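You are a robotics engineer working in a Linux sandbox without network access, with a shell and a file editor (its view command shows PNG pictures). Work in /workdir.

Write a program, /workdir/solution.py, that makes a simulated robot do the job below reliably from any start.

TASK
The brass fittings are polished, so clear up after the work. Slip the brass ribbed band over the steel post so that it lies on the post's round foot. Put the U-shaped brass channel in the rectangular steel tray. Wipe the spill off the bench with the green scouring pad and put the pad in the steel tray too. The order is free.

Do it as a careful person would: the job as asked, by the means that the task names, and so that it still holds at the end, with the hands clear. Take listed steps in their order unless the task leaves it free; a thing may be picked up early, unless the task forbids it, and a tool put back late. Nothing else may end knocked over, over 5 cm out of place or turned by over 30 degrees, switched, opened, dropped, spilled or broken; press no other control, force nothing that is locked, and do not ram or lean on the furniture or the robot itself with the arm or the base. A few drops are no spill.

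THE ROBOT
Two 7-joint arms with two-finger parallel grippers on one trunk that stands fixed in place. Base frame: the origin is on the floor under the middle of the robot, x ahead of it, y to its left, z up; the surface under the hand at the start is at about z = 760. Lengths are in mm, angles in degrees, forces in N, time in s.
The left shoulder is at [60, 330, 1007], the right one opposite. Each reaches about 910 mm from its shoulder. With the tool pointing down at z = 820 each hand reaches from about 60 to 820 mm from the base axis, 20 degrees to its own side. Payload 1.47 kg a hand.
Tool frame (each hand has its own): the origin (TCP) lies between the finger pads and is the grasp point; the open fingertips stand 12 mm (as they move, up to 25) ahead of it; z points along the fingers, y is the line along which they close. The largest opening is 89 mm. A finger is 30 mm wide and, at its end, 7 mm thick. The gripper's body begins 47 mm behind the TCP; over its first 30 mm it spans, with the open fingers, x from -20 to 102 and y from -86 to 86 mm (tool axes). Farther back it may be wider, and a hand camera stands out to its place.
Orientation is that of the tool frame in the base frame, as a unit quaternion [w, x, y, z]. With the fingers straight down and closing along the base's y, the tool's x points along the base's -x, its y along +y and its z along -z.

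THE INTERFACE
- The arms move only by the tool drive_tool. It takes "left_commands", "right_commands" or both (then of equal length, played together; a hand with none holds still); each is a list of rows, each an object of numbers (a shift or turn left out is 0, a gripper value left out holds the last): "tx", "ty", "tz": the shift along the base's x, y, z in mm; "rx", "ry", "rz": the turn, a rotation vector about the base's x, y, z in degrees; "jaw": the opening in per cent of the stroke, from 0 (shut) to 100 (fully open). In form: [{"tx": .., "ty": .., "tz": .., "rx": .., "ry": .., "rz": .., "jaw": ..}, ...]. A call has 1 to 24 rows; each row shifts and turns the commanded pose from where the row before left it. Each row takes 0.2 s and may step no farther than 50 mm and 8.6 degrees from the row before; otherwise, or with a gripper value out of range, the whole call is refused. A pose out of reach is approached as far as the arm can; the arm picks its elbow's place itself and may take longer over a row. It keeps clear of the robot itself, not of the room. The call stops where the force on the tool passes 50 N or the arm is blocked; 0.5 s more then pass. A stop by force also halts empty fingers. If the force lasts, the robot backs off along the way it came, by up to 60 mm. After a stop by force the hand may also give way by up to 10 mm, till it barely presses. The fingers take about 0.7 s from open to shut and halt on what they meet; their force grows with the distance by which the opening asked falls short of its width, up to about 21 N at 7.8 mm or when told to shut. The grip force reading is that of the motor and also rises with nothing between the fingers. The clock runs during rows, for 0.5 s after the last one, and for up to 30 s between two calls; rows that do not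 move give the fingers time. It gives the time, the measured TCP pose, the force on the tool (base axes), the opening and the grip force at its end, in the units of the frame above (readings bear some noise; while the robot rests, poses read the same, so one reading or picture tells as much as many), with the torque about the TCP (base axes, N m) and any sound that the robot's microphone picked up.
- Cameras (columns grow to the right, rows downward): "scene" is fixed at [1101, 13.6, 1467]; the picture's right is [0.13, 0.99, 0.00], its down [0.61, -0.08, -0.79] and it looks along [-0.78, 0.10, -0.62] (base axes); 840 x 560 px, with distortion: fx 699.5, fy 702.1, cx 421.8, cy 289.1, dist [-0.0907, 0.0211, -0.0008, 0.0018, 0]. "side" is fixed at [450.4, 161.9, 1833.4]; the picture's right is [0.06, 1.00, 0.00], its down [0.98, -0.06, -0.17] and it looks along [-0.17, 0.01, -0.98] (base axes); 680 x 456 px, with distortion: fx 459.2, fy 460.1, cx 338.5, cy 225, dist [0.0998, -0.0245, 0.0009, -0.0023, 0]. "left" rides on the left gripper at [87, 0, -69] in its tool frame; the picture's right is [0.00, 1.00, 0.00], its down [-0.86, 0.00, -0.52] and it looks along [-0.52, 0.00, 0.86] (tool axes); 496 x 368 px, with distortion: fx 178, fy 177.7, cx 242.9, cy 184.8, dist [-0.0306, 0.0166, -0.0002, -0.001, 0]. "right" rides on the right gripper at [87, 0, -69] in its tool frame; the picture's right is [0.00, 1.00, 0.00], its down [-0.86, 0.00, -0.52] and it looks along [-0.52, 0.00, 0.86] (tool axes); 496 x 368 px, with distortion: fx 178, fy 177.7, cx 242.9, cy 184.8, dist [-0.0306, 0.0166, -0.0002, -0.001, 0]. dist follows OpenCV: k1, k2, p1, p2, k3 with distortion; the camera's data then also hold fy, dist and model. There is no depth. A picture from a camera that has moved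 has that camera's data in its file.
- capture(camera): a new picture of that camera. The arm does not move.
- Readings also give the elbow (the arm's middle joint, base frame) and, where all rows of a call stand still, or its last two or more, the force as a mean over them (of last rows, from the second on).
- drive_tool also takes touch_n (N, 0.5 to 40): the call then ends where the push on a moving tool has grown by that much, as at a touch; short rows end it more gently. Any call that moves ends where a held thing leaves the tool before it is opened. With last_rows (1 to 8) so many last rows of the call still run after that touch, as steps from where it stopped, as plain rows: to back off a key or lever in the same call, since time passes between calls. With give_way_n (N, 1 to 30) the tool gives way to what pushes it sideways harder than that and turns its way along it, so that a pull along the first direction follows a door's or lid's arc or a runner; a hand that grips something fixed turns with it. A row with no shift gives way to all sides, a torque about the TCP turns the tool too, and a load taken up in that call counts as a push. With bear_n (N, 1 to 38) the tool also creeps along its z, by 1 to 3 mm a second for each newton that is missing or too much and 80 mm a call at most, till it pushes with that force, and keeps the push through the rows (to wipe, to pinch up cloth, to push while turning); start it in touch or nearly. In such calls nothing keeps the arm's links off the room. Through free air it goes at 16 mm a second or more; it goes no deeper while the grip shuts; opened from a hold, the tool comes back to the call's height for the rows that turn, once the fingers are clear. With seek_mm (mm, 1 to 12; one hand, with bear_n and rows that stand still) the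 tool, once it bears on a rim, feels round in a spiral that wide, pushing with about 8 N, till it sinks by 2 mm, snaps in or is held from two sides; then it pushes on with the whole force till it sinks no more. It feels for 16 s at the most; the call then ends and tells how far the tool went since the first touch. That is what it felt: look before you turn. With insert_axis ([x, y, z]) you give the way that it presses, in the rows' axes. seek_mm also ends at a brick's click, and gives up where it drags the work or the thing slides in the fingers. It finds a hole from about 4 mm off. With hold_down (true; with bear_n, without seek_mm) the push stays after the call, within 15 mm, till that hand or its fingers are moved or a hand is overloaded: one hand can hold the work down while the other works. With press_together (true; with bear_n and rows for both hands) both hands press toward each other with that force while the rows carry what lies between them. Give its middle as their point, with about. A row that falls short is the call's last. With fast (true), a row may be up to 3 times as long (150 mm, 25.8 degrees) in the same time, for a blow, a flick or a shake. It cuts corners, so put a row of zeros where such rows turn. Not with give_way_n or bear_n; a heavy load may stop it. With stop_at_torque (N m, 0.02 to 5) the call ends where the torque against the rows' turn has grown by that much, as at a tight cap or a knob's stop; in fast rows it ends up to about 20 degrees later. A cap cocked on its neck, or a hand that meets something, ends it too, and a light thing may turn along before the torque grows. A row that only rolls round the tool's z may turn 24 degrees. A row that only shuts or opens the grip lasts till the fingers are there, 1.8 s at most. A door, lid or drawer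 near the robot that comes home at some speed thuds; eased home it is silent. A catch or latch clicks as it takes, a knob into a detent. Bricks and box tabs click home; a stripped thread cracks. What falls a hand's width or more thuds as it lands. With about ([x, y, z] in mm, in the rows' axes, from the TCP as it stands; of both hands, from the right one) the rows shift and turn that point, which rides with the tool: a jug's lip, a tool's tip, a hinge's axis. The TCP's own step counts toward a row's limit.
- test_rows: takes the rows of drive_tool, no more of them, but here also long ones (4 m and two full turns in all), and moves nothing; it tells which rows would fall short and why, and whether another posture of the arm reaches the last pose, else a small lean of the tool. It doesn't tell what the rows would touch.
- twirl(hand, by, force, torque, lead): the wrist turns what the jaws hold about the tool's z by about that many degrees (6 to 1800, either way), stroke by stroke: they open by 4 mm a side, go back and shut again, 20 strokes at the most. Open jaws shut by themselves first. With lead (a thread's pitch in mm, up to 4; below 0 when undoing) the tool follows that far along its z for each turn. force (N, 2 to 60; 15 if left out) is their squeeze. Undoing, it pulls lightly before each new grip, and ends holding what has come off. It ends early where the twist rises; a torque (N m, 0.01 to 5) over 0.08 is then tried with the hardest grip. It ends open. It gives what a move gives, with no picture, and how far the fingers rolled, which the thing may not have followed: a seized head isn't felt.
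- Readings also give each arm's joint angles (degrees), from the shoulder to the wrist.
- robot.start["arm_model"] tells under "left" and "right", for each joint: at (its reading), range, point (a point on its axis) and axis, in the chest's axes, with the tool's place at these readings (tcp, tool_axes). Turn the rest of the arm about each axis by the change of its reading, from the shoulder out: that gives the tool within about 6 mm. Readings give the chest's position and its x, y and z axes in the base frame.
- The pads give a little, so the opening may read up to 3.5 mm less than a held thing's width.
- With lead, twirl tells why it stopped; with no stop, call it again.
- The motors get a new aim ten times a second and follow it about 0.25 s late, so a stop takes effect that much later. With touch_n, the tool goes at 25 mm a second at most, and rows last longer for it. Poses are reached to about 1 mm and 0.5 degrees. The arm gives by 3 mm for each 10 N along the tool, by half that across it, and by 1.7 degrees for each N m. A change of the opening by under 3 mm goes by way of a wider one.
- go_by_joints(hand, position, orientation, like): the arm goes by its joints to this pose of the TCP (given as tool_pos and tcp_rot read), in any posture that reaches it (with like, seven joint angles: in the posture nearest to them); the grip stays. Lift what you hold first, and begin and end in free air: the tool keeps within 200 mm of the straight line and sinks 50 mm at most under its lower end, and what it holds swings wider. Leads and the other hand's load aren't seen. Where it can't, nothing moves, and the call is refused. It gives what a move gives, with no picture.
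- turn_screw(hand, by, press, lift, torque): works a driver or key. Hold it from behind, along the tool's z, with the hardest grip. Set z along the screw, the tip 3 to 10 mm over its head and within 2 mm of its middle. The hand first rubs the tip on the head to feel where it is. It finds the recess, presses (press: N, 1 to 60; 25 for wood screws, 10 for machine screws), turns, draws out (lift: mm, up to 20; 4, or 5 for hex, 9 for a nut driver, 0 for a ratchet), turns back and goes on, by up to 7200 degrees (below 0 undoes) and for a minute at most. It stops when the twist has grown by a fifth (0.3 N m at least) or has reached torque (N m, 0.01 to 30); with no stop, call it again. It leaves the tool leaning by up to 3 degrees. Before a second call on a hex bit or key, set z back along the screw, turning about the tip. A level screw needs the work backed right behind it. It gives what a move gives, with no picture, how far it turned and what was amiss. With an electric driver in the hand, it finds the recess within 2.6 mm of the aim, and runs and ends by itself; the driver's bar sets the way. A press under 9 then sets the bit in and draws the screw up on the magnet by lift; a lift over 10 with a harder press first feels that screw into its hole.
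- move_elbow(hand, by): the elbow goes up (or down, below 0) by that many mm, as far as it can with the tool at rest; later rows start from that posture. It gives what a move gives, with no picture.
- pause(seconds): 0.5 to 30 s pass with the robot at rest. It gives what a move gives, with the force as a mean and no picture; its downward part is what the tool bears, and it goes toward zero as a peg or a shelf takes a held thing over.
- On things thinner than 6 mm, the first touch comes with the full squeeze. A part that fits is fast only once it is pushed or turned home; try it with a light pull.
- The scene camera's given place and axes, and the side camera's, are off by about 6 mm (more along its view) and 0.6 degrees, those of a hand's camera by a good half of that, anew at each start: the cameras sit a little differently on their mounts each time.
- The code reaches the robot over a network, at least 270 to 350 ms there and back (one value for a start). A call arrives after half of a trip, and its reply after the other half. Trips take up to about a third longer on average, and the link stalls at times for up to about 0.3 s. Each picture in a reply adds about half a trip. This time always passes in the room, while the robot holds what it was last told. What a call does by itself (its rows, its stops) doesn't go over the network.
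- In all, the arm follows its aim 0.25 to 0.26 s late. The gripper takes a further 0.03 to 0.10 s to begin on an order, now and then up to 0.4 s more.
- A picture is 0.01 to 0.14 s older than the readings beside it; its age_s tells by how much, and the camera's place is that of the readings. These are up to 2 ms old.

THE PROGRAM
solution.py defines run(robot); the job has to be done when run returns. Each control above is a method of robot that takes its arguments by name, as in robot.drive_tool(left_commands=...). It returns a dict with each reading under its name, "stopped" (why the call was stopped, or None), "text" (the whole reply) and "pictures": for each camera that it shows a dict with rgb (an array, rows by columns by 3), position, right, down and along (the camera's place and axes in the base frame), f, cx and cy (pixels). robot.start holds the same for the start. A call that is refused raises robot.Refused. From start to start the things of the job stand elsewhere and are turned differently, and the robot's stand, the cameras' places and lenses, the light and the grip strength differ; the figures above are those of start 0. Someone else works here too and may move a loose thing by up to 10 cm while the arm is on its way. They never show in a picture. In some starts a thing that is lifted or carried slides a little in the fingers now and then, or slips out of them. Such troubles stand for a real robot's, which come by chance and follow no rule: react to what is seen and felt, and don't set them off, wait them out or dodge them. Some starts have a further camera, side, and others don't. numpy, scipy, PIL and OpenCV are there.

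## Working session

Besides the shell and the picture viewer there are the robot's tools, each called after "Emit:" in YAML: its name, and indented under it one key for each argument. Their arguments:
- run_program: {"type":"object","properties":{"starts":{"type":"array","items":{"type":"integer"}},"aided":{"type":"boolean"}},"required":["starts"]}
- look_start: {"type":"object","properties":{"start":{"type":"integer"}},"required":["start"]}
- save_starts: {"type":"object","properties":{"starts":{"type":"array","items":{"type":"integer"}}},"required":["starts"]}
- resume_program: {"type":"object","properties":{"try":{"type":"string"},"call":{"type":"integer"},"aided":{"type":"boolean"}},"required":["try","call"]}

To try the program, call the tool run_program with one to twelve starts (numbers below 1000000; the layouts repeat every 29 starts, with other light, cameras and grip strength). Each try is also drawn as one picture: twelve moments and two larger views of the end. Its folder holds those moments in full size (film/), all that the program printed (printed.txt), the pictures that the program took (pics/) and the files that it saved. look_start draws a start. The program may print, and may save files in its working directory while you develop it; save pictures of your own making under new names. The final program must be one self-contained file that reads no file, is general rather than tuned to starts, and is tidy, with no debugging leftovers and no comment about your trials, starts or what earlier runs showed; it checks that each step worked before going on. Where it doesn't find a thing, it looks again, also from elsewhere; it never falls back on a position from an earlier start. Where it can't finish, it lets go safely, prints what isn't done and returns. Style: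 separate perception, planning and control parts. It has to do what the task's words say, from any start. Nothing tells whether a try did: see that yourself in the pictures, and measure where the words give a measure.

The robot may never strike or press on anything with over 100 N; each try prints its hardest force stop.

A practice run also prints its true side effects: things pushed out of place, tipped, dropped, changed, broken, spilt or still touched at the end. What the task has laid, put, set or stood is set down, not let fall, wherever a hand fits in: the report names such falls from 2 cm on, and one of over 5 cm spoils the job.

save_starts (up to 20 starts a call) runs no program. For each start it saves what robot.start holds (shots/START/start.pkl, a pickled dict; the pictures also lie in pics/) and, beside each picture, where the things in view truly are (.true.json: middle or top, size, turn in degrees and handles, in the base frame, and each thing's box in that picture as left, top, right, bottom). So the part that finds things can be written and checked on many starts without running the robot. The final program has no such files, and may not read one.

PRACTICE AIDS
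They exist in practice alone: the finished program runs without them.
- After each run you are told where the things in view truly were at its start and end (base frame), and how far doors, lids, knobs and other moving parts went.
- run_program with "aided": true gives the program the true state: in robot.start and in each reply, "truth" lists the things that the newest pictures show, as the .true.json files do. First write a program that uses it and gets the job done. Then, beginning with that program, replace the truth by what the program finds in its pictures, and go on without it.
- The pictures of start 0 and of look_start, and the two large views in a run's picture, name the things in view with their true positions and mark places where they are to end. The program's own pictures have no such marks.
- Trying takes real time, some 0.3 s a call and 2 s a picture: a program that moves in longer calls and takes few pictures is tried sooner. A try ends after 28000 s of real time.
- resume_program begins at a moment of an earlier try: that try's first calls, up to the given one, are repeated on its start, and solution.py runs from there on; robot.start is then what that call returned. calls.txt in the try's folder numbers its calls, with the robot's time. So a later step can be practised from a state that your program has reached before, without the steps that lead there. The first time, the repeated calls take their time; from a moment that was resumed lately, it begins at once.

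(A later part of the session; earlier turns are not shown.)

```bash
cd /workdir; mkdir -p viz; cat > mont.py <<'E'
import sys,cv2,numpy as np
def mont(ims,cols,scale=1.0,labels=None):
    ims=[cv2.resize(i,None,fx=scale,fy=scale,interpolation=cv2.INTER_AREA if scale<1 else cv2.INTER_CUBIC) if scale!=1 else i.copy() for i in ims]
    h=max(i.shape[0] for i in ims);w=max(i.shape[1] for i in ims)
    rows=(len(ims)+cols-1)//cols
    out=np.zeros((rows*h,cols*w,3),np.uint8)
    for k,i in enumerate(ims):
        if i.ndim==2: i=cv2.cvtColor(i,cv2.COLOR_GRAY2BGR)
        if labels: cv2.putText(i,str(labels[k]),(4,16),0,0.55,(0,255,255),2)
        out[k//cols*h:k//cols*h+i.shape[0],k%cols*w:k%cols*w+i.shape[1]]=i
    return out
E
python3 -c "
from mont import *
import pickle
for g in range(0,20,4):
    ims=[pickle.load(open(f'shots/{s}/start.pkl','rb'))['pictures']['scene']['rgb'][...,::-1] for s in range(g,g+4)]
    cv2.imwrite(f'viz/scene{g}.png',mont(ims,2,1,list(range(g,g+4))))
import json
for s in range(20):
    d=pickle.load(open(f'shots/{s}/start.pkl','rb'))
    print(s,list(d['pictures']),d['left_tool_pos'],d['right_tool_pos'],d['chest position'],d['pictures']['scene']['position'],d['pictures']['scene']['along'],d['pictures']['scene']['f'],d['pictures']['left']['f'],d['pictures']['scene']['rgb'].shape,d['pictures']['left']['rgb'].shape)
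    T={}
    for c in d['pictures']:
        for t in json.load(open(f'shots/{s}/pics/000_{c}.true.json'))['things']:
            T[(t['name'],tuple(t.get('centre',t.get('top'))))]=t
    for k,t in sorted(T.items()):
        if 'chip' in k[0]: continue
        print('    ',{a:b for a,b in t.items() if a not in('box','tilt')})
"
```

```text
0 ['scene', 'right', 'left', 'side'] [433.1, 414.5, 1106.7] [460.7, -44.8, 1116.9] [-0.1, 0.1, 1006.9] [1101.    13.6 1467. ] [-0.7795  0.1016 -0.6182] 699.5 178.0 (560, 840, 3) (368, 496, 3)
     {'name': 'brass channel', 'centre': [393.0, 247.0, 780.0], 'size': [80.0, 60.0, 40.0], 'yaw': 4.0, 'foot_top_z': [760.0, 800.0]}
     {'name': 'brass ribbed band', 'centre': [399.0, 459.0, 775.0], 'size': [82.0, 80.0, 29.0], 'yaw': 39.0, 'foot_top_z': [760.0, 789.0]}
     {'name': 'ring post', 'top': [500.0, 40.0, 766.0], 'size': [100.0, 100.0], 'yaw': -90.0}
     {'name': 'ring post', 'centre': [500.0, 40.0, 843.0], 'size': [100.0, 98.0, 166.0], 'yaw': -90.0, 'foot_top_z': [760.0, 926.0]}
     {'name': 'rusty plate', 'centre': [646.0, 18.0, 761.0], 'size': [183.0, 136.0, 3.0], 'yaw': -90.0, 'foot_top_z': [760.0, 763.0]}
     {'name': 'scouring pad', 'centre': [620.0, 369.0, 765.0], 'corners': [[676.0, 393.0, 767.0], [578.0, 413.0, 764.0], [564.0, 345.0, 764.0], [661.0, 324.0, 773.0]], 'top_z': 773.0}
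     {'name': 'scrap plate', 'centre': [646.0, 108.0, 761.0], 'size': [117.0, 129.0, 3.0], 'yaw': -90.0, 'foot_top_z': [760.0, 763.0]}
     {'name': 'steel tray', 'top': [397.0, -144.0, 764.0], 'size': [150.0, 230.0], 'yaw': -76.0}
     {'name': 'steel tray', 'centre': [397.0, -144.0, 780.0], 'size': [260.0, 180.0, 40.0], 'yaw': 14.0, 'foot_top_z': [760.0, 800.0]}
1 ['scene', 'right', 'left', 'side'] [272.2, 669.8, 1094.7] [388.5, -49.5, 1077.5] [0.0, -0.1, 1006.9] [ 687.   851.4 1634.2] [-0.3558 -0.6081 -0.7096] 572.3 178.0 (560, 840, 3) (368, 496, 3)
     {'name': 'brass channel', 'centre': [416.0, 335.0, 780.0], 'size': [80.0, 60.0, 40.0], 'yaw': 59.0, 'foot_top_z': [760.0, 800.0]}
     {'name': 'brass ribbed band', 'centre': [406.0, 499.0, 775.0], 'size': [82.0, 80.0, 29.0], 'yaw': 8.0, 'foot_top_z': [760.0, 789.0]}
     {'name': 'ring post', 'top': [600.0, 40.0, 766.0], 'size': [100.0, 100.0], 'yaw': -90.0}
     {'name': 'ring post', 'centre': [600.0, 40.0, 843.0], 'size': [100.0, 98.0, 166.0], 'yaw': -90.0, 'foot_top_z': [760.0, 926.0]}
     {'name': 'scouring pad', 'centre': [720.0, 369.0, 765.0], 'corners': [[776.0, 393.0, 767.0], [678.0, 413.0, 764.0], [664.0, 345.0, 764.0], [761.0, 324.0, 773.0]], 'top_z': 773.0}
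     {'name': 'steel tray', 'top': [508.0, -196.0, 764.0], 'size': [150.0, 230.0], 'yaw': 92.0}
     {'name': 'steel tray', 'centre': [508.0, -196.0, 780.0], 'size': [260.0, 180.0, 40.0], 'yaw': -178.0, 'foot_top_z': [760.0, 800.0]}
2 ['scene', 'right', 'left', 'side'] [391.3, 246.5, 1049.2] [387.1, -58.7, 1063.1] [-0.1, -0.1, 1007.1] [1152.6  123.3 1516.7] [-0.7488 -0.0352 -0.6619] 664.2 178.0 (560, 840, 3) (368, 496, 3)
     {'name': 'angle iron', 'centre': [699.0, 241.0, 777.0], 'size': [142.0, 35.0, 35.0], 'yaw': 171.0, 'foot_top_z': [760.0, 795.0]}
     {'name': 'brass channel', 'centre': [417.0, 319.0, 780.0], 'size': [80.0, 60.0, 40.0], 'yaw': 89.0, 'foot_top_z': [760.0, 800.0]}
     {'name': 'brass ribbed band', 'centre': [557.0, 228.0, 775.0], 'size': [82.0, 80.0, 29.0], 'yaw': 66.0, 'foot_top_z': [760.0, 789.0]}
     {'name': 'ring post', 'top': [550.0, 90.0, 766.0], 'size': [100.0, 100.0], 'yaw': -90.0}
     {'name': 'ring post', 'centre': [550.0, 90.0, 843.0], 'size': [100.0, 98.0, 166.0], 'yaw': -90.0, 'foot_top_z': [760.0, 926.0]}
     {'name': 'rusty plate', 'centre': [696.0, 68.0, 761.0], 'size': [183.0, 136.0, 3.0], 'yaw': -90.0, 'foot_top_z': [760.0, 763.0]}
     {'name': 'scouring pad', 'centre': [670.0, 419.0, 765.0], 'corners': [[726.0, 443.0, 767.0], [628.0, 463.0, 764.0], [614.0, 395.0, 764.0], [711.0, 374.0, 773.0]], 'top_z': 773.0}
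     {'name': 'scrap plate', 'centre': [696.0, 158.0, 761.0], 'size': [117.0, 129.0, 3.0], 'yaw': -90.0, 'foot_top_z': [760.0, 763.0]}
     {'name': 'steel tray', 'top': [469.0, -164.0, 764.0], 'size': [150.0, 230.0], 'yaw': 56.0}
     {'name': 'steel tray', 'centre': [469.0, -164.0, 780.0], 'size': [260.0, 180.0, 40.0], 'yaw': 146.0, 'foot_top_z': [760.0, 800.0]}
3 ['scene', 'right', 'left', 'side'] [435.4, 440.8, 1086.7] [462.9, -4.0, 1082.4] [0.1, 0.1, 1007.1] [1122.1  798.8 1836.2] [-0.5316 -0.4773 -0.6997] 699.5 178.0 (560, 840, 3) (368, 496, 3)
     {'name': 'brass channel', 'centre': [515.0, 209.0, 780.0], 'size': [80.0, 60.0, 40.0], 'yaw': 1.0, 'foot_top_z': [760.0, 800.0]}
     {'name': 'brass ribbed band', 'centre': [517.0, 572.0, 775.0], 'size': [82.0, 80.0, 29.0], 'yaw': -123.0, 'foot_top_z': [760.0, 789.0]}
     {'name': 'ring post', 'top': [500.0, 90.0, 766.0], 'size': [100.0, 100.0], 'yaw': -90.0}
     {'name': 'ring post', 'centre': [500.0, 90.0, 843.0], 'size': [100.0, 98.0, 166.0], 'yaw': -90.0, 'foot_top_z': [760.0, 926.0]}
     {'name': 'rusty plate', 'centre': [646.0, 68.0, 761.0], 'size': [183.0, 136.0, 3.0], 'yaw': -90.0, 'foot_top_z': [760.0, 763.0]}
     {'name': 'scouring pad', 'centre': [620.0, 419.0, 765.0], 'corners': [[676.0, 443.0, 767.0], [578.0, 463.0, 764.0], [564.0, 395.0, 764.0], [661.0, 374.0, 773.0]], 'top_z': 773.0}
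     {'name': 'scrap plate', 'centre': [646.0, 158.0, 761.0], 'size': [117.0, 129.0, 3.0], 'yaw': -90.0, 'foot_top_z': [760.0, 763.0]}
     {'name': 'steel tray', 'top': [420.0, -154.0, 764.0], 'size': [150.0, 230.0], 'yaw': -114.0}
     {'name': 'steel tray', 'centre': [420.0, -154.0, 780.0], 'size': [260.0, 180.0, 40.0], 'yaw': -24.0, 'foot_top_z': [760.0, 800.0]}
4 ['scene', 'right', 'left', 'side'] [469.5, 436.3, 1010.9] [454.3, -88.1, 1048.7] [0.1, -0.2, 1007.0] [ 865.5  782.8 1369.7] [-0.5008 -0.6686 -0.5497] 573.2 178.0 (560, 840, 3) (368, 496, 3)
     {'name': 'brass channel', 'centre': [387.0, 313.0, 780.0], 'size': [80.0, 60.0, 40.0], 'yaw': 16.0, 'foot_top_z': [760.0, 800.0]}
     {'name': 'brass ribbed band', 'centre': [503.0, 472.0, 775.0], 'size': [82.0, 80.0, 29.0], 'yaw': 74.0, 'foot_top_z': [760.0, 789.0]}
     {'name': 'ring post', 'top': [550.0, 40.0, 766.0], 'size': [100.0, 100.0], 'yaw': -90.0}
     {'name': 'ring post', 'centre': [550.0, 40.0, 843.0], 'size': [100.0, 98.0, 166.0], 'yaw': -90.0, 'foot_top_z': [760.0, 926.0]}
     {'name': 'rusty plate', 'centre': [696.0, 18.0, 761.0], 'size': [183.0, 136.0, 3.0], 'yaw': -90.0, 'foot_top_z': [760.0, 763.0]}
     {'name': 'scouring pad', 'centre': [670.0, 369.0, 765.0], 'corners': [[726.0, 393.0, 767.0], [628.0, 413.0, 764.0], [614.0, 345.0, 764.0], [711.0, 324.0, 773.0]], 'top_z': 773.0}
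     {'name': 'sheet offcut', 'centre': [653.0, 652.0, 761.0], 'size': [45.0, 42.0, 2.0], 'yaw': -90.0, 'foot_top_z': [760.0, 762.0]}
     {'name': 'steel tray', 'top': [430.0, -163.0, 764.0], 'size': [150.0, 230.0], 'yaw': 81.0}
     {'name': 'steel tray', 'centre': [430.0, -163.0, 780.0], 'size': [260.0, 180.0, 40.0], 'yaw': 171.0, 'foot_top_z': [760.0, 800.0]}
5 ['scene', 'right', 'left', 'side'] [372.2, 275.1, 1096.2] [390.1, -33.1, 1095.6] [0.1, 0.0, 1006.8] [ 818.2 -400.3 1557.1] [-0.4667  0.4575 -0.7569] 567.8 178.0 (560, 840, 3) (368, 496, 3)
     {'name': 'angle iron', 'centre': [649.0, 241.0, 777.0], 'size': [142.0, 35.0, 35.0], 'yaw': 171.0, 'foot_top_z': [760.0, 795.0]}
     {'name': 'brass channel', 'centre': [346.0, 300.0, 780.0], 'size': [80.0, 60.0, 40.0], 'yaw': -144.0, 'foot_top_z': [760.0, 800.0]}
     {'name': 'brass ribbed band', 'centre': [477.0, 463.0, 775.0], 'size': [82.0, 80.0, 29.0], 'yaw': 134.0, 'foot_top_z': [760.0, 789.0]}
     {'name': 'ring post', 'top': [500.0, 90.0, 766.0], 'size': [100.0, 100.0], 'yaw': -90.0}
     {'name': 'ring post', 'centre': [500.0, 90.0, 843.0], 'size': [100.0, 98.0, 166.0], 'yaw': -90.0, 'foot_top_z': [760.0, 926.0]}
     {'name': 'rusty plate', 'centre': [646.0, 68.0, 761.0], 'size': [183.0, 136.0, 3.0], 'yaw': -90.0, 'foot_top_z': [760.0, 763.0]}
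     {'name': 'scouring pad', 'centre': [620.0, 419.0, 765.0], 'corners': [[676.0, 443.0, 767.0], [578.0, 463.0, 764.0], [564.0, 395.0, 764.0], [661.0, 374.0, 773.0]], 'top_z': 773.0}
     {'name': 'scrap plate', 'centre': [646.0, 158.0, 761.0], 'size': [117.0, 129.0, 3.0], 'yaw': -90.0, 'foot_top_z': [760.0, 763.0]}
     {'name': 'steel tray', 'top': [406.0, -181.0, 764.0], 'size': [150.0, 230.0], 'yaw': -87.0}
     {'name': 'steel tray', 'centre': [406.0, -181.0, 780.0], 'size': [260.0, 180.0, 40.0], 'yaw': 3.0, 'foot_top_z': [760.0, 800.0]}
6 ['scene', 'right', 'left', 'side'] [422.5, 326.7, 1072.5] [381.7, -87.5, 1087.8] [-0.0, 0.1, 1007.1] [ 604.6 -641.8 1438.9] [-0.2503  0.7216 -0.6454] 501.4 178.0 (560, 840, 3) (368, 496, 3)
     {'name': 'angle iron', 'centre': [699.0, 191.0, 777.0], 'size': [142.0, 35.0, 35.0], 'yaw': 171.0, 'foot_top_z': [760.0, 795.0]}
     {'name': 'brass channel', 'centre': [401.0, 258.0, 780.0], 'size': [80.0, 60.0, 40.0], 'yaw': 100.0, 'foot_top_z': [760.0, 800.0]}
     {'name': 'brass ribbed band', 'centre': [551.0, 527.0, 775.0], 'size': [82.0, 80.0, 29.0], 'yaw': -34.0, 'foot_top_z': [760.0, 789.0]}
     {'name': 'ring post', 'top': [550.0, 40.0, 766.0], 'size': [100.0, 100.0], 'yaw': -90.0}
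     {'name': 'ring post', 'centre': [550.0, 40.0, 843.0], 'size': [100.0, 98.0, 166.0], 'yaw': -90.0, 'foot_top_z': [760.0, 926.0]}
     {'name': 'scouring pad', 'centre': [669.0, 369.0, 765.0], 'corners': [[725.0, 393.0, 767.0], [628.0, 413.0, 764.0], [613.0, 345.0, 764.0], [711.0, 325.0, 773.0]], 'top_z': 773.0}
     {'name': 'steel tray', 'top': [450.0, -174.0, 764.0], 'size': [150.0, 230.0], 'yaw': -71.0}
     {'name': 'steel tray', 'centre': [450.0, -174.0, 780.0], 'size': [260.0, 180.0, 40.0], 'yaw': 19.0, 'foot_top_z': [760.0, 800.0]}
7 ['scene', 'right', 'left', 'side'] [473.5, 378.1, 1020.5] [382.4, -84.9, 1109.5] [-0.2, 0.1, 1007.1] [1227.1  -36.8 1396.9] [-0.8214  0.1536 -0.5493] 658.8 178.0 (560, 840, 3) (368, 496, 3)
     {'name': 'angle iron', 'centre': [699.0, 241.0, 777.0], 'size': [142.0, 35.0, 35.0], 'yaw': 171.0, 'foot_top_z': [760.0, 795.0]}
     {'name': 'brass channel', 'centre': [403.0, 326.0, 780.0], 'size': [80.0, 60.0, 40.0], 'yaw': -3.0, 'foot_top_z': [760.0, 800.0]}
     {'name': 'brass ribbed band', 'centre': [537.0, 311.0, 775.0], 'size': [82.0, 80.0, 29.0], 'yaw': 122.0, 'foot_top_z': [760.0, 789.0]}
     {'name': 'ring post', 'top': [550.0, 90.0, 766.0], 'size': [100.0, 100.0], 'yaw': -90.0}
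     {'name': 'ring post', 'centre': [550.0, 90.0, 843.0], 'size': [100.0, 98.0, 166.0], 'yaw': -90.0, 'foot_top_z': [760.0, 926.0]}
     {'name': 'scouring pad', 'centre': [670.0, 419.0, 765.0], 'corners': [[726.0, 443.0, 767.0], [628.0, 463.0, 764.0], [614.0, 395.0, 764.0], [711.0, 374.0, 773.0]], 'top_z': 773.0}
     {'name': 'steel tray', 'top': [477.0, -188.0, 764.0], 'size': [150.0, 230.0], 'yaw': -99.0}
     {'name': 'steel tray', 'centre': [477.0, -188.0, 780.0], 'size': [260.0, 180.0, 40.0], 'yaw': -9.0, 'foot_top_z': [760.0, 800.0]}
8 ['scene', 'right', 'left', 'side'] [422.5, 481.8, 1046.9] [460.1, -50.9, 1110.3] [0.1, -0.1, 1006.9] [1560.5  112.5 1548.3] [-0.8632  0.0095 -0.5048] 699.5 178.0 (560, 840, 3) (368, 496, 3)
     {'name': 'angle iron', 'centre': [699.0, 291.0, 777.0], 'size': [142.0, 35.0, 35.0], 'yaw': 171.0, 'foot_top_z': [760.0, 795.0]}
     {'name': 'brass channel', 'centre': [548.0, 260.0, 780.0], 'size': [80.0, 60.0, 40.0], 'yaw': 23.0, 'foot_top_z': [760.0, 800.0]}
     {'name': 'brass ribbed band', 'centre': [449.0, 514.0, 775.0], 'size': [82.0, 80.0, 29.0], 'yaw': 82.0, 'foot_top_z': [760.0, 789.0]}
     {'name': 'ring post', 'top': [550.0, 140.0, 766.0], 'size': [100.0, 100.0], 'yaw': -90.0}
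     {'name': 'ring post', 'centre': [550.0, 140.0, 843.0], 'size': [100.0, 98.0, 166.0], 'yaw': -90.0, 'foot_top_z': [760.0, 926.0]}
     {'name': 'scouring pad', 'centre': [670.0, 469.0, 765.0], 'corners': [[726.0, 493.0, 767.0], [628.0, 513.0, 764.0], [614.0, 445.0, 764.0], [711.0, 424.0, 773.0]], 'top_z': 773.0}
     {'name': 'steel tray', 'top': [467.0, -114.0, 764.0], 'size': [150.0, 230.0], 'yaw': 137.0}
     {'name': 'steel tray', 'centre': [467.0, -114.0, 780.0], 'size': [260.0, 180.0, 40.0], 'yaw': -133.0, 'foot_top_z': [760.0, 800.0]}
9 ['scene', 'right', 'left', 'side'] [448.2, 386.8, 1086.8] [462.1, -25.4, 1121.0] [0.1, 0.1, 1007.0] [ 915.9 -696.9 1809.6] [-0.388   0.5726 -0.7222] 677.1 178.0 (560, 840, 3) (368, 496, 3)
     {'name': 'angle iron', 'centre': [699.0, 241.0, 777.0], 'size': [142.0, 35.0, 35.0], 'yaw': 171.0, 'foot_top_z': [760.0, 795.0]}
     {'name': 'brass channel', 'centre': [363.0, 402.0, 780.0], 'size': [80.0, 60.0, 40.0], 'yaw': -146.0, 'foot_top_z': [760.0, 800.0]}
     {'name': 'brass ribbed band', 'centre': [460.0, 545.0, 775.0], 'size': [82.0, 80.0, 29.0], 'yaw': -31.0, 'foot_top_z': [760.0, 789.0]}
     {'name': 'ring post', 'top': [550.0, 90.0, 766.0], 'size': [100.0, 100.0], 'yaw': -90.0}
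     {'name': 'ring post', 'centre': [550.0, 90.0, 843.0], 'size': [100.0, 98.0, 166.0], 'yaw': -90.0, 'foot_top_z': [760.0, 926.0]}
     {'name': 'rusty plate', 'centre': [696.0, 68.0, 761.0], 'size': [183.0, 136.0, 3.0], 'yaw': -90.0, 'foot_top_z': [760.0, 763.0]}
     {'name': 'scouring pad', 'centre': [669.0, 419.0, 765.0], 'corners': [[725.0, 443.0, 767.0], [628.0, 463.0, 764.0], [613.0, 395.0, 764.0], [711.0, 375.0, 773.0]], 'top_z': 773.0}
     {'name': 'steel tray', 'top': [459.0, -185.0, 764.0], 'size': [150.0, 230.0], 'yaw': 176.0}
     {'name': 'steel tray', 'centre': [459.0, -185.0, 780.0], 'size': [260.0, 180.0, 40.0], 'yaw': -94.0, 'foot_top_z': [760.0, 800.0]}
10 ['scene', 'right', 'left', 'side'] [386.3, 254.7, 1064.8] [459.3, -57.1, 1034.9] [-0.2, 0.1, 1007.0] [ 667.9  720.9 1552.6] [-0.2728 -0.6074 -0.746 ] 483.4 178.0 (560, 840, 3) (368, 496, 3)
     {'name': 'brass channel', 'centre': [567.0, 282.0, 780.0], 'size': [80.0, 60.0, 40.0], 'yaw': 92.0, 'foot_top_z': [760.0, 800.0]}
     {'name': 'brass ribbed band', 'centre': [459.0, 405.0, 775.0], 'size': [82.0, 80.0, 29.0], 'yaw': -59.0, 'foot_top_z': [760.0, 789.0]}
     {'name': 'ring post', 'top': [600.0, 90.0, 766.0], 'size': [100.0, 100.0], 'yaw': -90.0}
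     {'name': 'ring post', 'centre': [600.0, 90.0, 843.0], 'size': [100.0, 98.0, 166.0], 'yaw': -90.0, 'foot_top_z': [760.0, 926.0]}
     {'name': 'rusty plate', 'centre': [746.0, 67.0, 761.0], 'size': [183.0, 136.0, 3.0], 'yaw': -90.0, 'foot_top_z': [760.0, 763.0]}
     {'name': 'scouring pad', 'centre': [720.0, 419.0, 765.0], 'corners': [[776.0, 443.0, 767.0], [678.0, 463.0, 764.0], [664.0, 395.0, 764.0], [761.0, 374.0, 773.0]], 'top_z': 773.0}
     {'name': 'steel tray', 'top': [513.0, -164.0, 764.0], 'size': [150.0, 230.0], 'yaw': 30.0}
     {'name': 'steel tray', 'centre': [513.0, -164.0, 780.0], 'size': [260.0, 180.0, 40.0], 'yaw': 120.0, 'foot_top_z': [760.0, 800.0]}
11 ['scene', 'right', 'left', 'side'] [455.8, 436.0, 1086.5] [385.6, -70.1, 1077.7] [-0.1, -0.0, 1007.1] [ 986.3  935.8 1848.8] [-0.4153 -0.556  -0.72  ] 656.9 178.0 (560, 840, 3) (368, 496, 3)
     {'name': 'angle iron', 'centre': [699.0, 241.0, 777.0], 'size': [142.0, 35.0, 35.0], 'yaw': 171.0, 'foot_top_z': [760.0, 795.0]}
     {'name': 'brass channel', 'centre': [539.0, 213.0, 780.0], 'size': [80.0, 60.0, 40.0], 'yaw': -65.0, 'foot_top_z': [760.0, 800.0]}
     {'name': 'brass ribbed band', 'centre': [554.0, 586.0, 775.0], 'size': [82.0, 80.0, 29.0], 'yaw': -67.0, 'foot_top_z': [760.0, 789.0]}
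     {'name': 'ring post', 'top': [550.0, 90.0, 766.0], 'size': [100.0, 100.0], 'yaw': -90.0}
     {'name': 'ring post', 'centre': [550.0, 90.0, 843.0], 'size': [100.0, 98.0, 166.0], 'yaw': -90.0, 'foot_top_z': [760.0, 926.0]}
     {'name': 'scouring pad', 'centre': [669.0, 419.0, 765.0], 'corners': [[725.0, 443.0, 767.0], [628.0, 463.0, 764.0], [613.0, 395.0, 764.0], [711.0, 375.0, 773.0]], 'top_z': 773.0}
     {'name': 'steel tray', 'top': [425.0, -147.0, 764.0], 'size': [150.0, 230.0], 'yaw': -35.0}
     {'name': 'steel tray', 'centre': [425.0, -147.0, 780.0], 'size': [260.0, 180.0, 40.0], 'yaw': 55.0, 'foot_top_z': [760.0, 800.0]}
12 ['scene', 'right', 'left', 'side'] [444.0, 457.0, 1047.6] [461.9, 22.8, 1095.1] [0.1, -0.0, 1007.1] [1006.3 -441.5 1376. ] [-0.5608  0.5714 -0.5991] 600.1 178.0 (560, 840, 3) (368, 496, 3)
     {'name': 'angle iron', 'centre': [749.0, 291.0, 777.0], 'size': [142.0, 35.0, 35.0], 'yaw': 171.0, 'foot_top_z': [760.0, 795.0]}
     {'name': 'brass channel', 'centre': [427.0, 483.0, 780.0], 'size': [80.0, 60.0, 40.0], 'yaw': 161.0, 'foot_top_z': [760.0, 800.0]}
     {'name': 'brass ribbed band', 'centre': [608.0, 405.0, 775.0], 'size': [82.0, 80.0, 29.0], 'yaw': 8.0, 'foot_top_z': [760.0, 789.0]}
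     {'name': 'ring post', 'top': [600.0, 140.0, 766.0], 'size': [100.0, 100.0], 'yaw': -90.0}
     {'name': 'ring post', 'centre': [600.0, 140.0, 843.0], 'size': [100.0, 98.0, 166.0], 'yaw': -90.0, 'foot_top_z': [760.0, 926.0]}
     {'name': 'rusty plate', 'centre': [746.0, 118.0, 761.0], 'size': [183.0, 136.0, 3.0], 'yaw': -90.0, 'foot_top_z': [760.0, 763.0]}
     {'name': 'scouring pad', 'centre': [719.0, 469.0, 765.0], 'corners': [[775.0, 493.0, 767.0], [678.0, 513.0, 764.0], [663.0, 445.0, 764.0], [761.0, 425.0, 773.0]], 'top_z': 773.0}
     {'name': 'steel tray', 'top': [492.0, -93.0, 764.0], 'size': [150.0, 230.0], 'yaw': -46.0}
     {'name': 'steel tray', 'centre': [492.0, -93.0, 780.0], 'size': [260.0, 180.0, 40.0], 'yaw': 44.0, 'foot_top_z': [760.0, 800.0]}
13 ['scene', 'right', 'left', 'side'] [407.8, 317.5, 1027.5] [490.9, 11.0, 1068.9] [0.0, -0.1, 1007.1] [1104.4  314.6 1564.5] [-0.7162 -0.1643 -0.6783] 617.0 178.0 (560, 840, 3) (368, 496, 3)
     {'name': 'angle iron', 'centre': [649.0, 241.0, 777.0], 'size': [142.0, 35.0, 35.0], 'yaw': 171.0, 'foot_top_z': [760.0, 795.0]}
     {'name': 'brass channel', 'centre': [456.0, 281.0, 780.0], 'size': [80.0, 60.0, 40.0], 'yaw': -167.0, 'foot_top_z': [760.0, 800.0]}
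     {'name': 'brass ribbed band', 'centre': [481.0, 548.0, 775.0], 'size': [82.0, 80.0, 29.0], 'yaw': -23.0, 'foot_top_z': [760.0, 789.0]}
     {'name': 'ring post', 'top': [500.0, 90.0, 766.0], 'size': [100.0, 100.0], 'yaw': -90.0}
     {'name': 'ring post', 'centre': [500.0, 90.0, 843.0], 'size': [100.0, 98.0, 166.0], 'yaw': -90.0, 'foot_top_z': [760.0, 926.0]}
     {'name': 'rusty plate', 'centre': [646.0, 68.0, 761.0], 'size': [183.0, 136.0, 3.0], 'yaw': -90.0, 'foot_top_z': [760.0, 763.0]}
     {'name': 'scouring pad', 'centre': [620.0, 419.0, 765.0], 'corners': [[676.0, 443.0, 767.0], [578.0, 463.0, 764.0], [564.0, 395.0, 764.0], [661.0, 374.0, 773.0]], 'top_z': 773.0}
     {'name': 'scrap plate', 'centre': [646.0, 158.0, 761.0], 'size': [117.0, 129.0, 3.0], 'yaw': -90.0, 'foot_top_z': [760.0, 763.0]}
     {'name': 'steel tray', 'top': [398.0, -182.0, 764.0], 'size': [150.0, 230.0], 'yaw': 53.0}
     {'name': 'steel tray', 'centre': [398.0, -182.0, 780.0], 'size': [260.0, 180.0, 40.0], 'yaw': 143.0, 'foot_top_z': [760.0, 800.0]}
14 ['scene', 'right', 'left', 'side'] [345.3, 308.0, 1120.9] [462.2, -18.6, 1012.6] [0.1, -0.0, 1007.0] [ 768.2 -515.5 1473.3] [-0.3841  0.6159 -0.6878] 512.6 178.0 (560, 840, 3) (368, 496, 3)
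     {'name': 'angle iron', 'centre': [699.0, 241.0, 777.0], 'size': [142.0, 35.0, 35.0], 'yaw': 171.0, 'foot_top_z': [760.0, 795.0]}
     {'name': 'brass channel', 'centre': [530.0, 208.0, 780.0], 'size': [80.0, 60.0, 40.0], 'yaw': -49.0, 'foot_top_z': [760.0, 800.0]}
     {'name': 'brass ribbed band', 'centre': [556.0, 479.0, 775.0], 'size': [82.0, 80.0, 29.0], 'yaw': 85.0, 'foot_top_z': [760.0, 789.0]}
     {'name': 'cement flake', 'centre': [795.0, 20.0, 762.0], 'size': [13.0, 8.0, 4.0], 'yaw': 29.0, 'foot_top_z': [760.0, 764.0]}
     {'name': 'polish tin', 'centre': [700.0, -290.0, 774.0], 'size': [84.0, 84.0, 28.0], 'yaw': -90.0, 'foot_top_z': [760.0, 788.0]}
     {'name': 'ring post', 'top': [550.0, 90.0, 766.0], 'size': [100.0, 100.0], 'yaw': -90.0}
     {'name': 'ring post', 'centre': [550.0, 90.0, 843.0], 'size': [100.0, 98.0, 166.0], 'yaw': -90.0, 'foot_top_z': [760.0, 926.0]}
     {'name': 'rusty plate', 'centre': [696.0, 68.0, 761.0], 'size': [183.0, 136.0, 3.0], 'yaw': -90.0, 'foot_top_z': [760.0, 763.0]}
     {'name': 'scouring pad', 'centre': [670.0, 419.0, 765.0], 'corners': [[726.0, 443.0, 767.0], [628.0, 463.0, 764.0], [614.0, 395.0, 764.0], [711.0, 374.0, 773.0]], 'top_z': 773.0}
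     {'name': 'scrap plate', 'centre': [696.0, 158.0, 761.0], 'size': [117.0, 129.0, 3.0], 'yaw': -90.0, 'foot_top_z': [760.0, 763.0]}
     {'name': 'steel tray', 'top': [472.0, -130.0, 764.0], 'size': [150.0, 230.0], 'yaw': 73.0}
     {'name': 'steel tray', 'centre': [472.0, -130.0, 780.0], 'size': [260.0, 180.0, 40.0], 'yaw': 163.0, 'foot_top_z': [760.0, 800.0]}
15 ['scene', 'right', 'left', 'side'] [469.8, 383.4, 1041.5] [391.4, 1.8, 1120.0] [0.0, 0.2, 1006.9] [ 536.  -582.9 1518.5] [-0.2039  0.6267 -0.7521] 557.2 178.0 (560, 840, 3) (368, 496, 3)
     {'name': 'angle iron', 'centre': [649.0, 241.0, 777.0], 'size': [142.0, 35.0, 35.0], 'yaw': 171.0, 'foot_top_z': [760.0, 795.0]}
     {'name': 'brass channel', 'centre': [407.0, 489.0, 780.0], 'size': [80.0, 60.0, 40.0], 'yaw': 32.0, 'foot_top_z': [760.0, 800.0]}
     {'name': 'brass ribbed band', 'centre': [305.0, 287.0, 775.0], 'size': [82.0, 80.0, 29.0], 'yaw': 88.0, 'foot_top_z': [760.0, 789.0]}
     {'name': 'ring post', 'top': [500.0, 90.0, 766.0], 'size': [100.0, 100.0], 'yaw': -90.0}
     {'name': 'ring post', 'centre': [500.0, 90.0, 843.0], 'size': [100.0, 98.0, 166.0], 'yaw': -90.0, 'foot_top_z': [760.0, 926.0]}
     {'name': 'scouring pad', 'centre': [620.0, 419.0, 765.0], 'corners': [[676.0, 443.0, 767.0], [578.0, 463.0, 764.0], [564.0, 395.0, 764.0], [661.0, 374.0, 773.0]], 'top_z': 773.0}
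     {'name': 'steel tray', 'top': [413.0, -159.0, 764.0], 'size': [150.0, 230.0], 'yaw': 10.0}
     {'name': 'steel tray', 'centre': [413.0, -159.0, 780.0], 'size': [260.0, 180.0, 40.0], 'yaw': 100.0, 'foot_top_z': [760.0, 800.0]}
16 ['scene', 'right', 'left', 'side'] [480.9, 356.8, 1013.1] [462.5, -17.2, 1087.8] [-0.1, -0.1, 1007.1] [1105.   858.  1817.5] [-0.5295 -0.4924 -0.6908] 699.5 178.0 (560, 840, 3) (368, 496, 3)
     {'name': 'angle iron', 'centre': [699.0, 241.0, 777.0], 'size': [142.0, 35.0, 35.0], 'yaw': 171.0, 'foot_top_z': [760.0, 795.0]}
     {'name': 'brass channel', 'centre': [565.0, 200.0, 780.0], 'size': [80.0, 60.0, 40.0], 'yaw': 85.0, 'foot_top_z': [760.0, 800.0]}
     {'name': 'brass ribbed band', 'centre': [377.0, 577.0, 775.0], 'size': [82.0, 80.0, 29.0], 'yaw': -160.0, 'foot_top_z': [760.0, 789.0]}
     {'name': 'ring post', 'top': [550.0, 90.0, 766.0], 'size': [100.0, 100.0], 'yaw': -90.0}
     {'name': 'ring post', 'centre': [550.0, 90.0, 843.0], 'size': [100.0, 98.0, 166.0], 'yaw': -90.0, 'foot_top_z': [760.0, 926.0]}
     {'name': 'scouring pad', 'centre': [670.0, 419.0, 765.0], 'corners': [[726.0, 443.0, 767.0], [628.0, 463.0, 764.0], [614.0, 395.0, 764.0], [711.0, 374.0, 773.0]], 'top_z': 773.0}
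     {'name': 'steel tray', 'top': [453.0, -157.0, 764.0], 'size': [150.0, 230.0], 'yaw': -159.0}
     {'name': 'steel tray', 'centre': [453.0, -157.0, 780.0], 'size': [260.0, 180.0, 40.0], 'yaw': -69.0, 'foot_top_z': [760.0, 800.0]}
17 ['scene', 'right', 'left', 'side'] [421.8, 385.3, 1098.6] [461.9, -28.5, 1110.4] [-0.3, -0.0, 1007.0] [ 172.6  965.8 1457.1] [ 0.2672 -0.7315 -0.6273] 511.8 178.0 (560, 840, 3) (368, 496, 3)
     {'name': 'brass channel', 'centre': [455.0, 387.0, 780.0], 'size': [80.0, 60.0, 40.0], 'yaw': -140.0, 'foot_top_z': [760.0, 800.0]}
     {'name': 'brass ribbed band', 'centre': [505.0, 634.0, 775.0], 'size': [82.0, 80.0, 29.0], 'yaw': -173.0, 'foot_top_z': [760.0, 789.0]}
     {'name': 'ring post', 'top': [550.0, 90.0, 766.0], 'size': [100.0, 100.0], 'yaw': -90.0}
     {'name': 'ring post', 'centre': [550.0, 90.0, 843.0], 'size': [100.0, 98.0, 166.0], 'yaw': -90.0, 'foot_top_z': [760.0, 926.0]}
     {'name': 'rusty plate', 'centre': [696.0, 68.0, 761.0], 'size': [183.0, 136.0, 3.0], 'yaw': -90.0, 'foot_top_z': [760.0, 763.0]}
     {'name': 'scouring pad', 'centre': [669.0, 419.0, 765.0], 'corners': [[725.0, 443.0, 767.0], [628.0, 463.0, 764.0], [613.0, 395.0, 764.0], [711.0, 375.0, 773.0]], 'top_z': 773.0}
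     {'name': 'steel tray', 'top': [419.0, -120.0, 764.0], 'size': [150.0, 230.0], 'yaw': -12.0}
     {'name': 'steel tray', 'centre': [419.0, -120.0, 780.0], 'size': [260.0, 180.0, 40.0], 'yaw': 78.0, 'foot_top_z': [760.0, 800.0]}
18 ['scene', 'right', 'left', 'side'] [405.2, 349.6, 1090.4] [457.4, -71.0, 1042.1] [-0.2, -0.2, 1006.9] [ 769.8  719.2 1476.5] [-0.3884 -0.616  -0.6853] 494.9 178.0 (560, 840, 3) (368, 496, 3)
     {'name': 'angle iron', 'centre': [699.0, 241.0, 777.0], 'size': [142.0, 35.0, 35.0], 'yaw': 171.0, 'foot_top_z': [760.0, 795.0]}
     {'name': 'brass channel', 'centre': [550.0, 387.0, 780.0], 'size': [80.0, 60.0, 40.0], 'yaw': 11.0, 'foot_top_z': [760.0, 800.0]}
     {'name': 'brass ribbed band', 'centre': [440.0, 405.0, 775.0], 'size': [82.0, 80.0, 29.0], 'yaw': 159.0, 'foot_top_z': [760.0, 789.0]}
     {'name': 'cement flake', 'centre': [795.0, 20.0, 762.0], 'size': [13.0, 8.0, 4.0], 'yaw': 29.0, 'foot_top_z': [760.0, 764.0]}
     {'name': 'polish tin', 'centre': [700.0, -290.0, 774.0], 'size': [84.0, 84.0, 28.0], 'yaw': -90.0, 'foot_top_z': [760.0, 788.0]}
     {'name': 'ring post', 'top': [550.0, 90.0, 766.0], 'size': [100.0, 100.0], 'yaw': -90.0}
     {'name': 'ring post', 'centre': [550.0, 90.0, 843.0], 'size': [100.0, 98.0, 166.0], 'yaw': -90.0, 'foot_top_z': [760.0, 926.0]}
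     {'name': 'rusty plate', 'centre': [696.0, 68.0, 761.0], 'size': [183.0, 136.0, 3.0], 'yaw': -90.0, 'foot_top_z': [760.0, 763.0]}
     {'name': 'scouring pad', 'centre': [670.0, 419.0, 765.0], 'corners': [[726.0, 443.0, 767.0], [628.0, 463.0, 764.0], [614.0, 395.0, 764.0], [711.0, 374.0, 773.0]], 'top_z': 773.0}
     {'name': 'scrap plate', 'centre': [696.0, 158.0, 761.0], 'size': [117.0, 129.0, 3.0], 'yaw': -90.0, 'foot_top_z': [760.0, 763.0]}
     {'name': 'steel tray', 'top': [477.0, -156.0, 764.0], 'size': [150.0, 230.0], 'yaw': -24.0}
     {'name': 'steel tray', 'centre': [477.0, -156.0, 780.0], 'size': [260.0, 180.0, 40.0], 'yaw': 66.0, 'foot_top_z': [760.0, 800.0]}
19 ['scene', 'right', 'left', 'side'] [365.4, 284.4, 1092.8] [384.4, -75.2, 1068.5] [-0.2, -0.0, 1006.9] [ 661.7 -688.3 1400.4] [-0.352   0.7092 -0.6109] 522.2 178.0 (560, 840, 3) (368, 496, 3)
     {'name': 'angle iron', 'centre': [649.0, 191.0, 777.0], 'size': [142.0, 35.0, 35.0], 'yaw': 171.0, 'foot_top_z': [760.0, 795.0]}
     {'name': 'brass channel', 'centre': [319.0, 293.0, 780.0], 'size': [80.0, 60.0, 40.0], 'yaw': -178.0, 'foot_top_z': [760.0, 800.0]}
     {'name': 'brass ribbed band', 'centre': [491.0, 473.0, 775.0], 'size': [82.0, 80.0, 29.0], 'yaw': -32.0, 'foot_top_z': [760.0, 789.0]}
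     {'name': 'ring post', 'top': [500.0, 40.0, 766.0], 'size': [100.0, 100.0], 'yaw': -90.0}
     {'name': 'ring post', 'centre': [500.0, 40.0, 843.0], 'size': [100.0, 98.0, 166.0], 'yaw': -90.0, 'foot_top_z': [760.0, 926.0]}
     {'name': 'rusty plate', 'centre': [646.0, 18.0, 761.0], 'size': [183.0, 136.0, 3.0], 'yaw': -90.0, 'foot_top_z': [760.0, 763.0]}
     {'name': 'scouring pad', 'centre': [620.0, 369.0, 765.0], 'corners': [[676.0, 393.0, 767.0], [578.0, 413.0, 764.0], [564.0, 345.0, 764.0], [661.0, 324.0, 773.0]], 'top_z': 773.0}
     {'name': 'scrap plate', 'centre': [646.0, 108.0, 761.0], 'size': [117.0, 129.0, 3.0], 'yaw': -90.0, 'foot_top_z': [760.0, 763.0]}
     {'name': 'steel tray', 'top': [383.0, -210.0, 764.0], 'size': [150.0, 230.0], 'yaw': 26.0}
     {'name': 'steel tray', 'centre': [383.0, -210.0, 780.0], 'size': [260.0, 180.0, 40.0], 'yaw': 116.0, 'foot_top_z': [760.0, 800.0]}
```

View /workdir/viz/scene0.png

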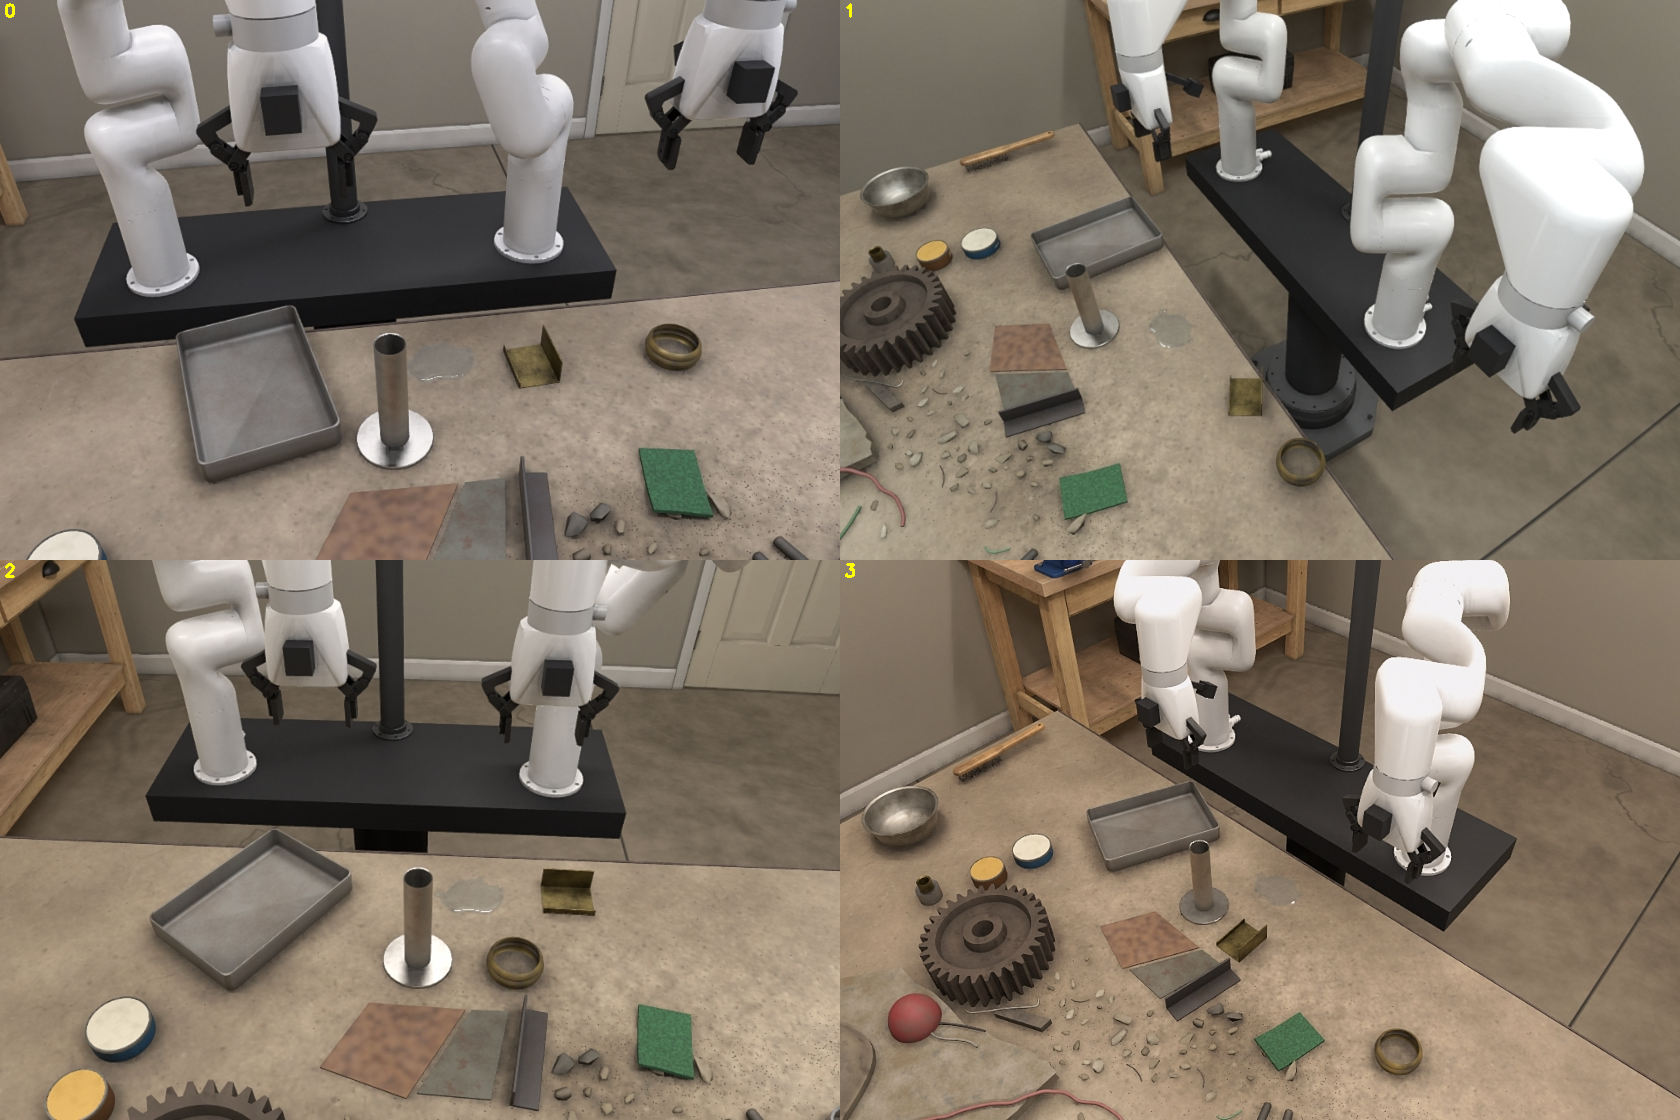

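View /workdir/viz/scene4.png

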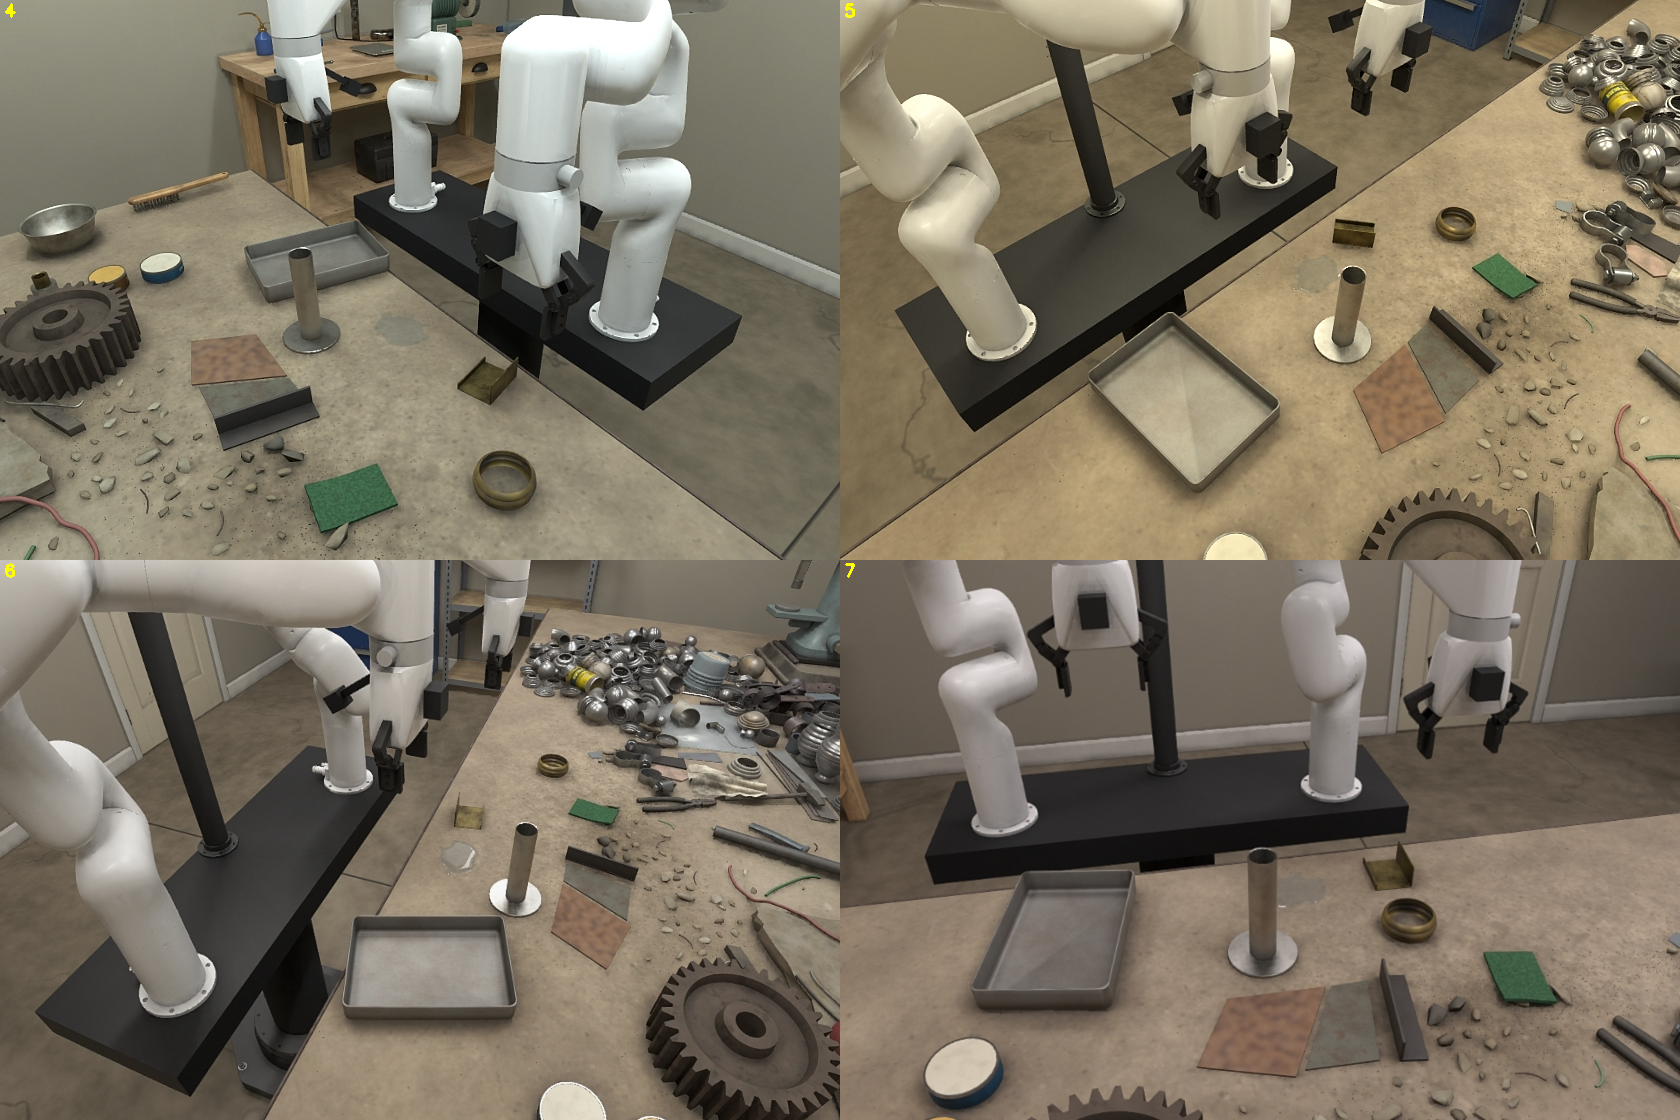

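```bash
cd /workdir; cat > dev.py <<'E'
import pickle,json,glob,os,cv2,numpy as np
from mont import mont
def load(s): return pickle.load(open(f'shots/{s}/start.pkl','rb'))
def truth(s):
    T={}
    for f in glob.glob(f'shots/{s}/pics/*.true.json'):
        for t in json.load(open(f))['things']:
            if 'centre' in t: T.setdefault(t['name'],t)
    return T
def loadpic(p):
    d=json.load(open(p.replace('.png','.json')))
    d['rgb']=cv2.imread(p)[...,::-1].copy()
    return d
def proj(c,P):
    P=np.asarray(P,float)
    R=np.array([c['right'],c['down'],c['along']])
    q=(P-np.array(c['position']))@R.T
    z=np.maximum(q[...,2],1e-3)
    x=q[...,0]/z;y=q[...,1]/z
    k1,k2,p1,p2,k3=c['dist'];r2=x*x+y*y
    g=1+k1*r2+k2*r2*r2+k3*r2**3
    u=c['f']*(x*g+2*p1*x*y+p2*(r2+2*x*x))+c['cx']
    v=c['fy']*(y*g+p1*(r2+2*y*y)+2*p2*x*y)+c['cy']
    u=np.where(r2>4,-1,u)
    return np.stack([u,v],-1)
def ortho(c,x0,x1,y0,y1,z=760,res=1.0):
    X,Y=np.meshgrid(np.arange(x0,x1,res),np.arange(y0,y1,res),indexing='ij')
    uv=proj(c,np.stack([X,Y,np.full_like(X,z,dtype=float)],-1)).astype(np.float32)
    return cv2.remap(np.ascontiguousarray(c['rgb'][...,::-1]),uv[...,0],uv[...,1],cv2.INTER_CUBIC)
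E
python3 -c "
from dev import *
ims=[]
for s in range(20):
    d=load(s);p=truth(s)['ring post']['centre']
    ims.append(ortho(d['pictures']['scene'],p[0]-280,p[0]+220,p[1]-120,p[1]+560,res=1.7))
cv2.imwrite('viz/o.png',mont(ims,4,1,list(range(20))))
ims=[]
for s in range(8):
    d=load(s);T=truth(s)
    for n in ['brass channel','brass ribbed band','scouring pad']:
        c=d['pictures']['scene'];u,v=proj(c,T[n]['centre']).astype(int)
        ims.append(cv2.resize(cv2.getRectSubPix(c['rgb'][...,::-1].copy(),(110,110),(float(u),float(v))),None,fx=2.5,fy=2.5,interpolation=cv2.INTER_CUBIC))
cv2.imwrite('viz/z.png',mont(ims,6))
"
```

```text
(no output)
```

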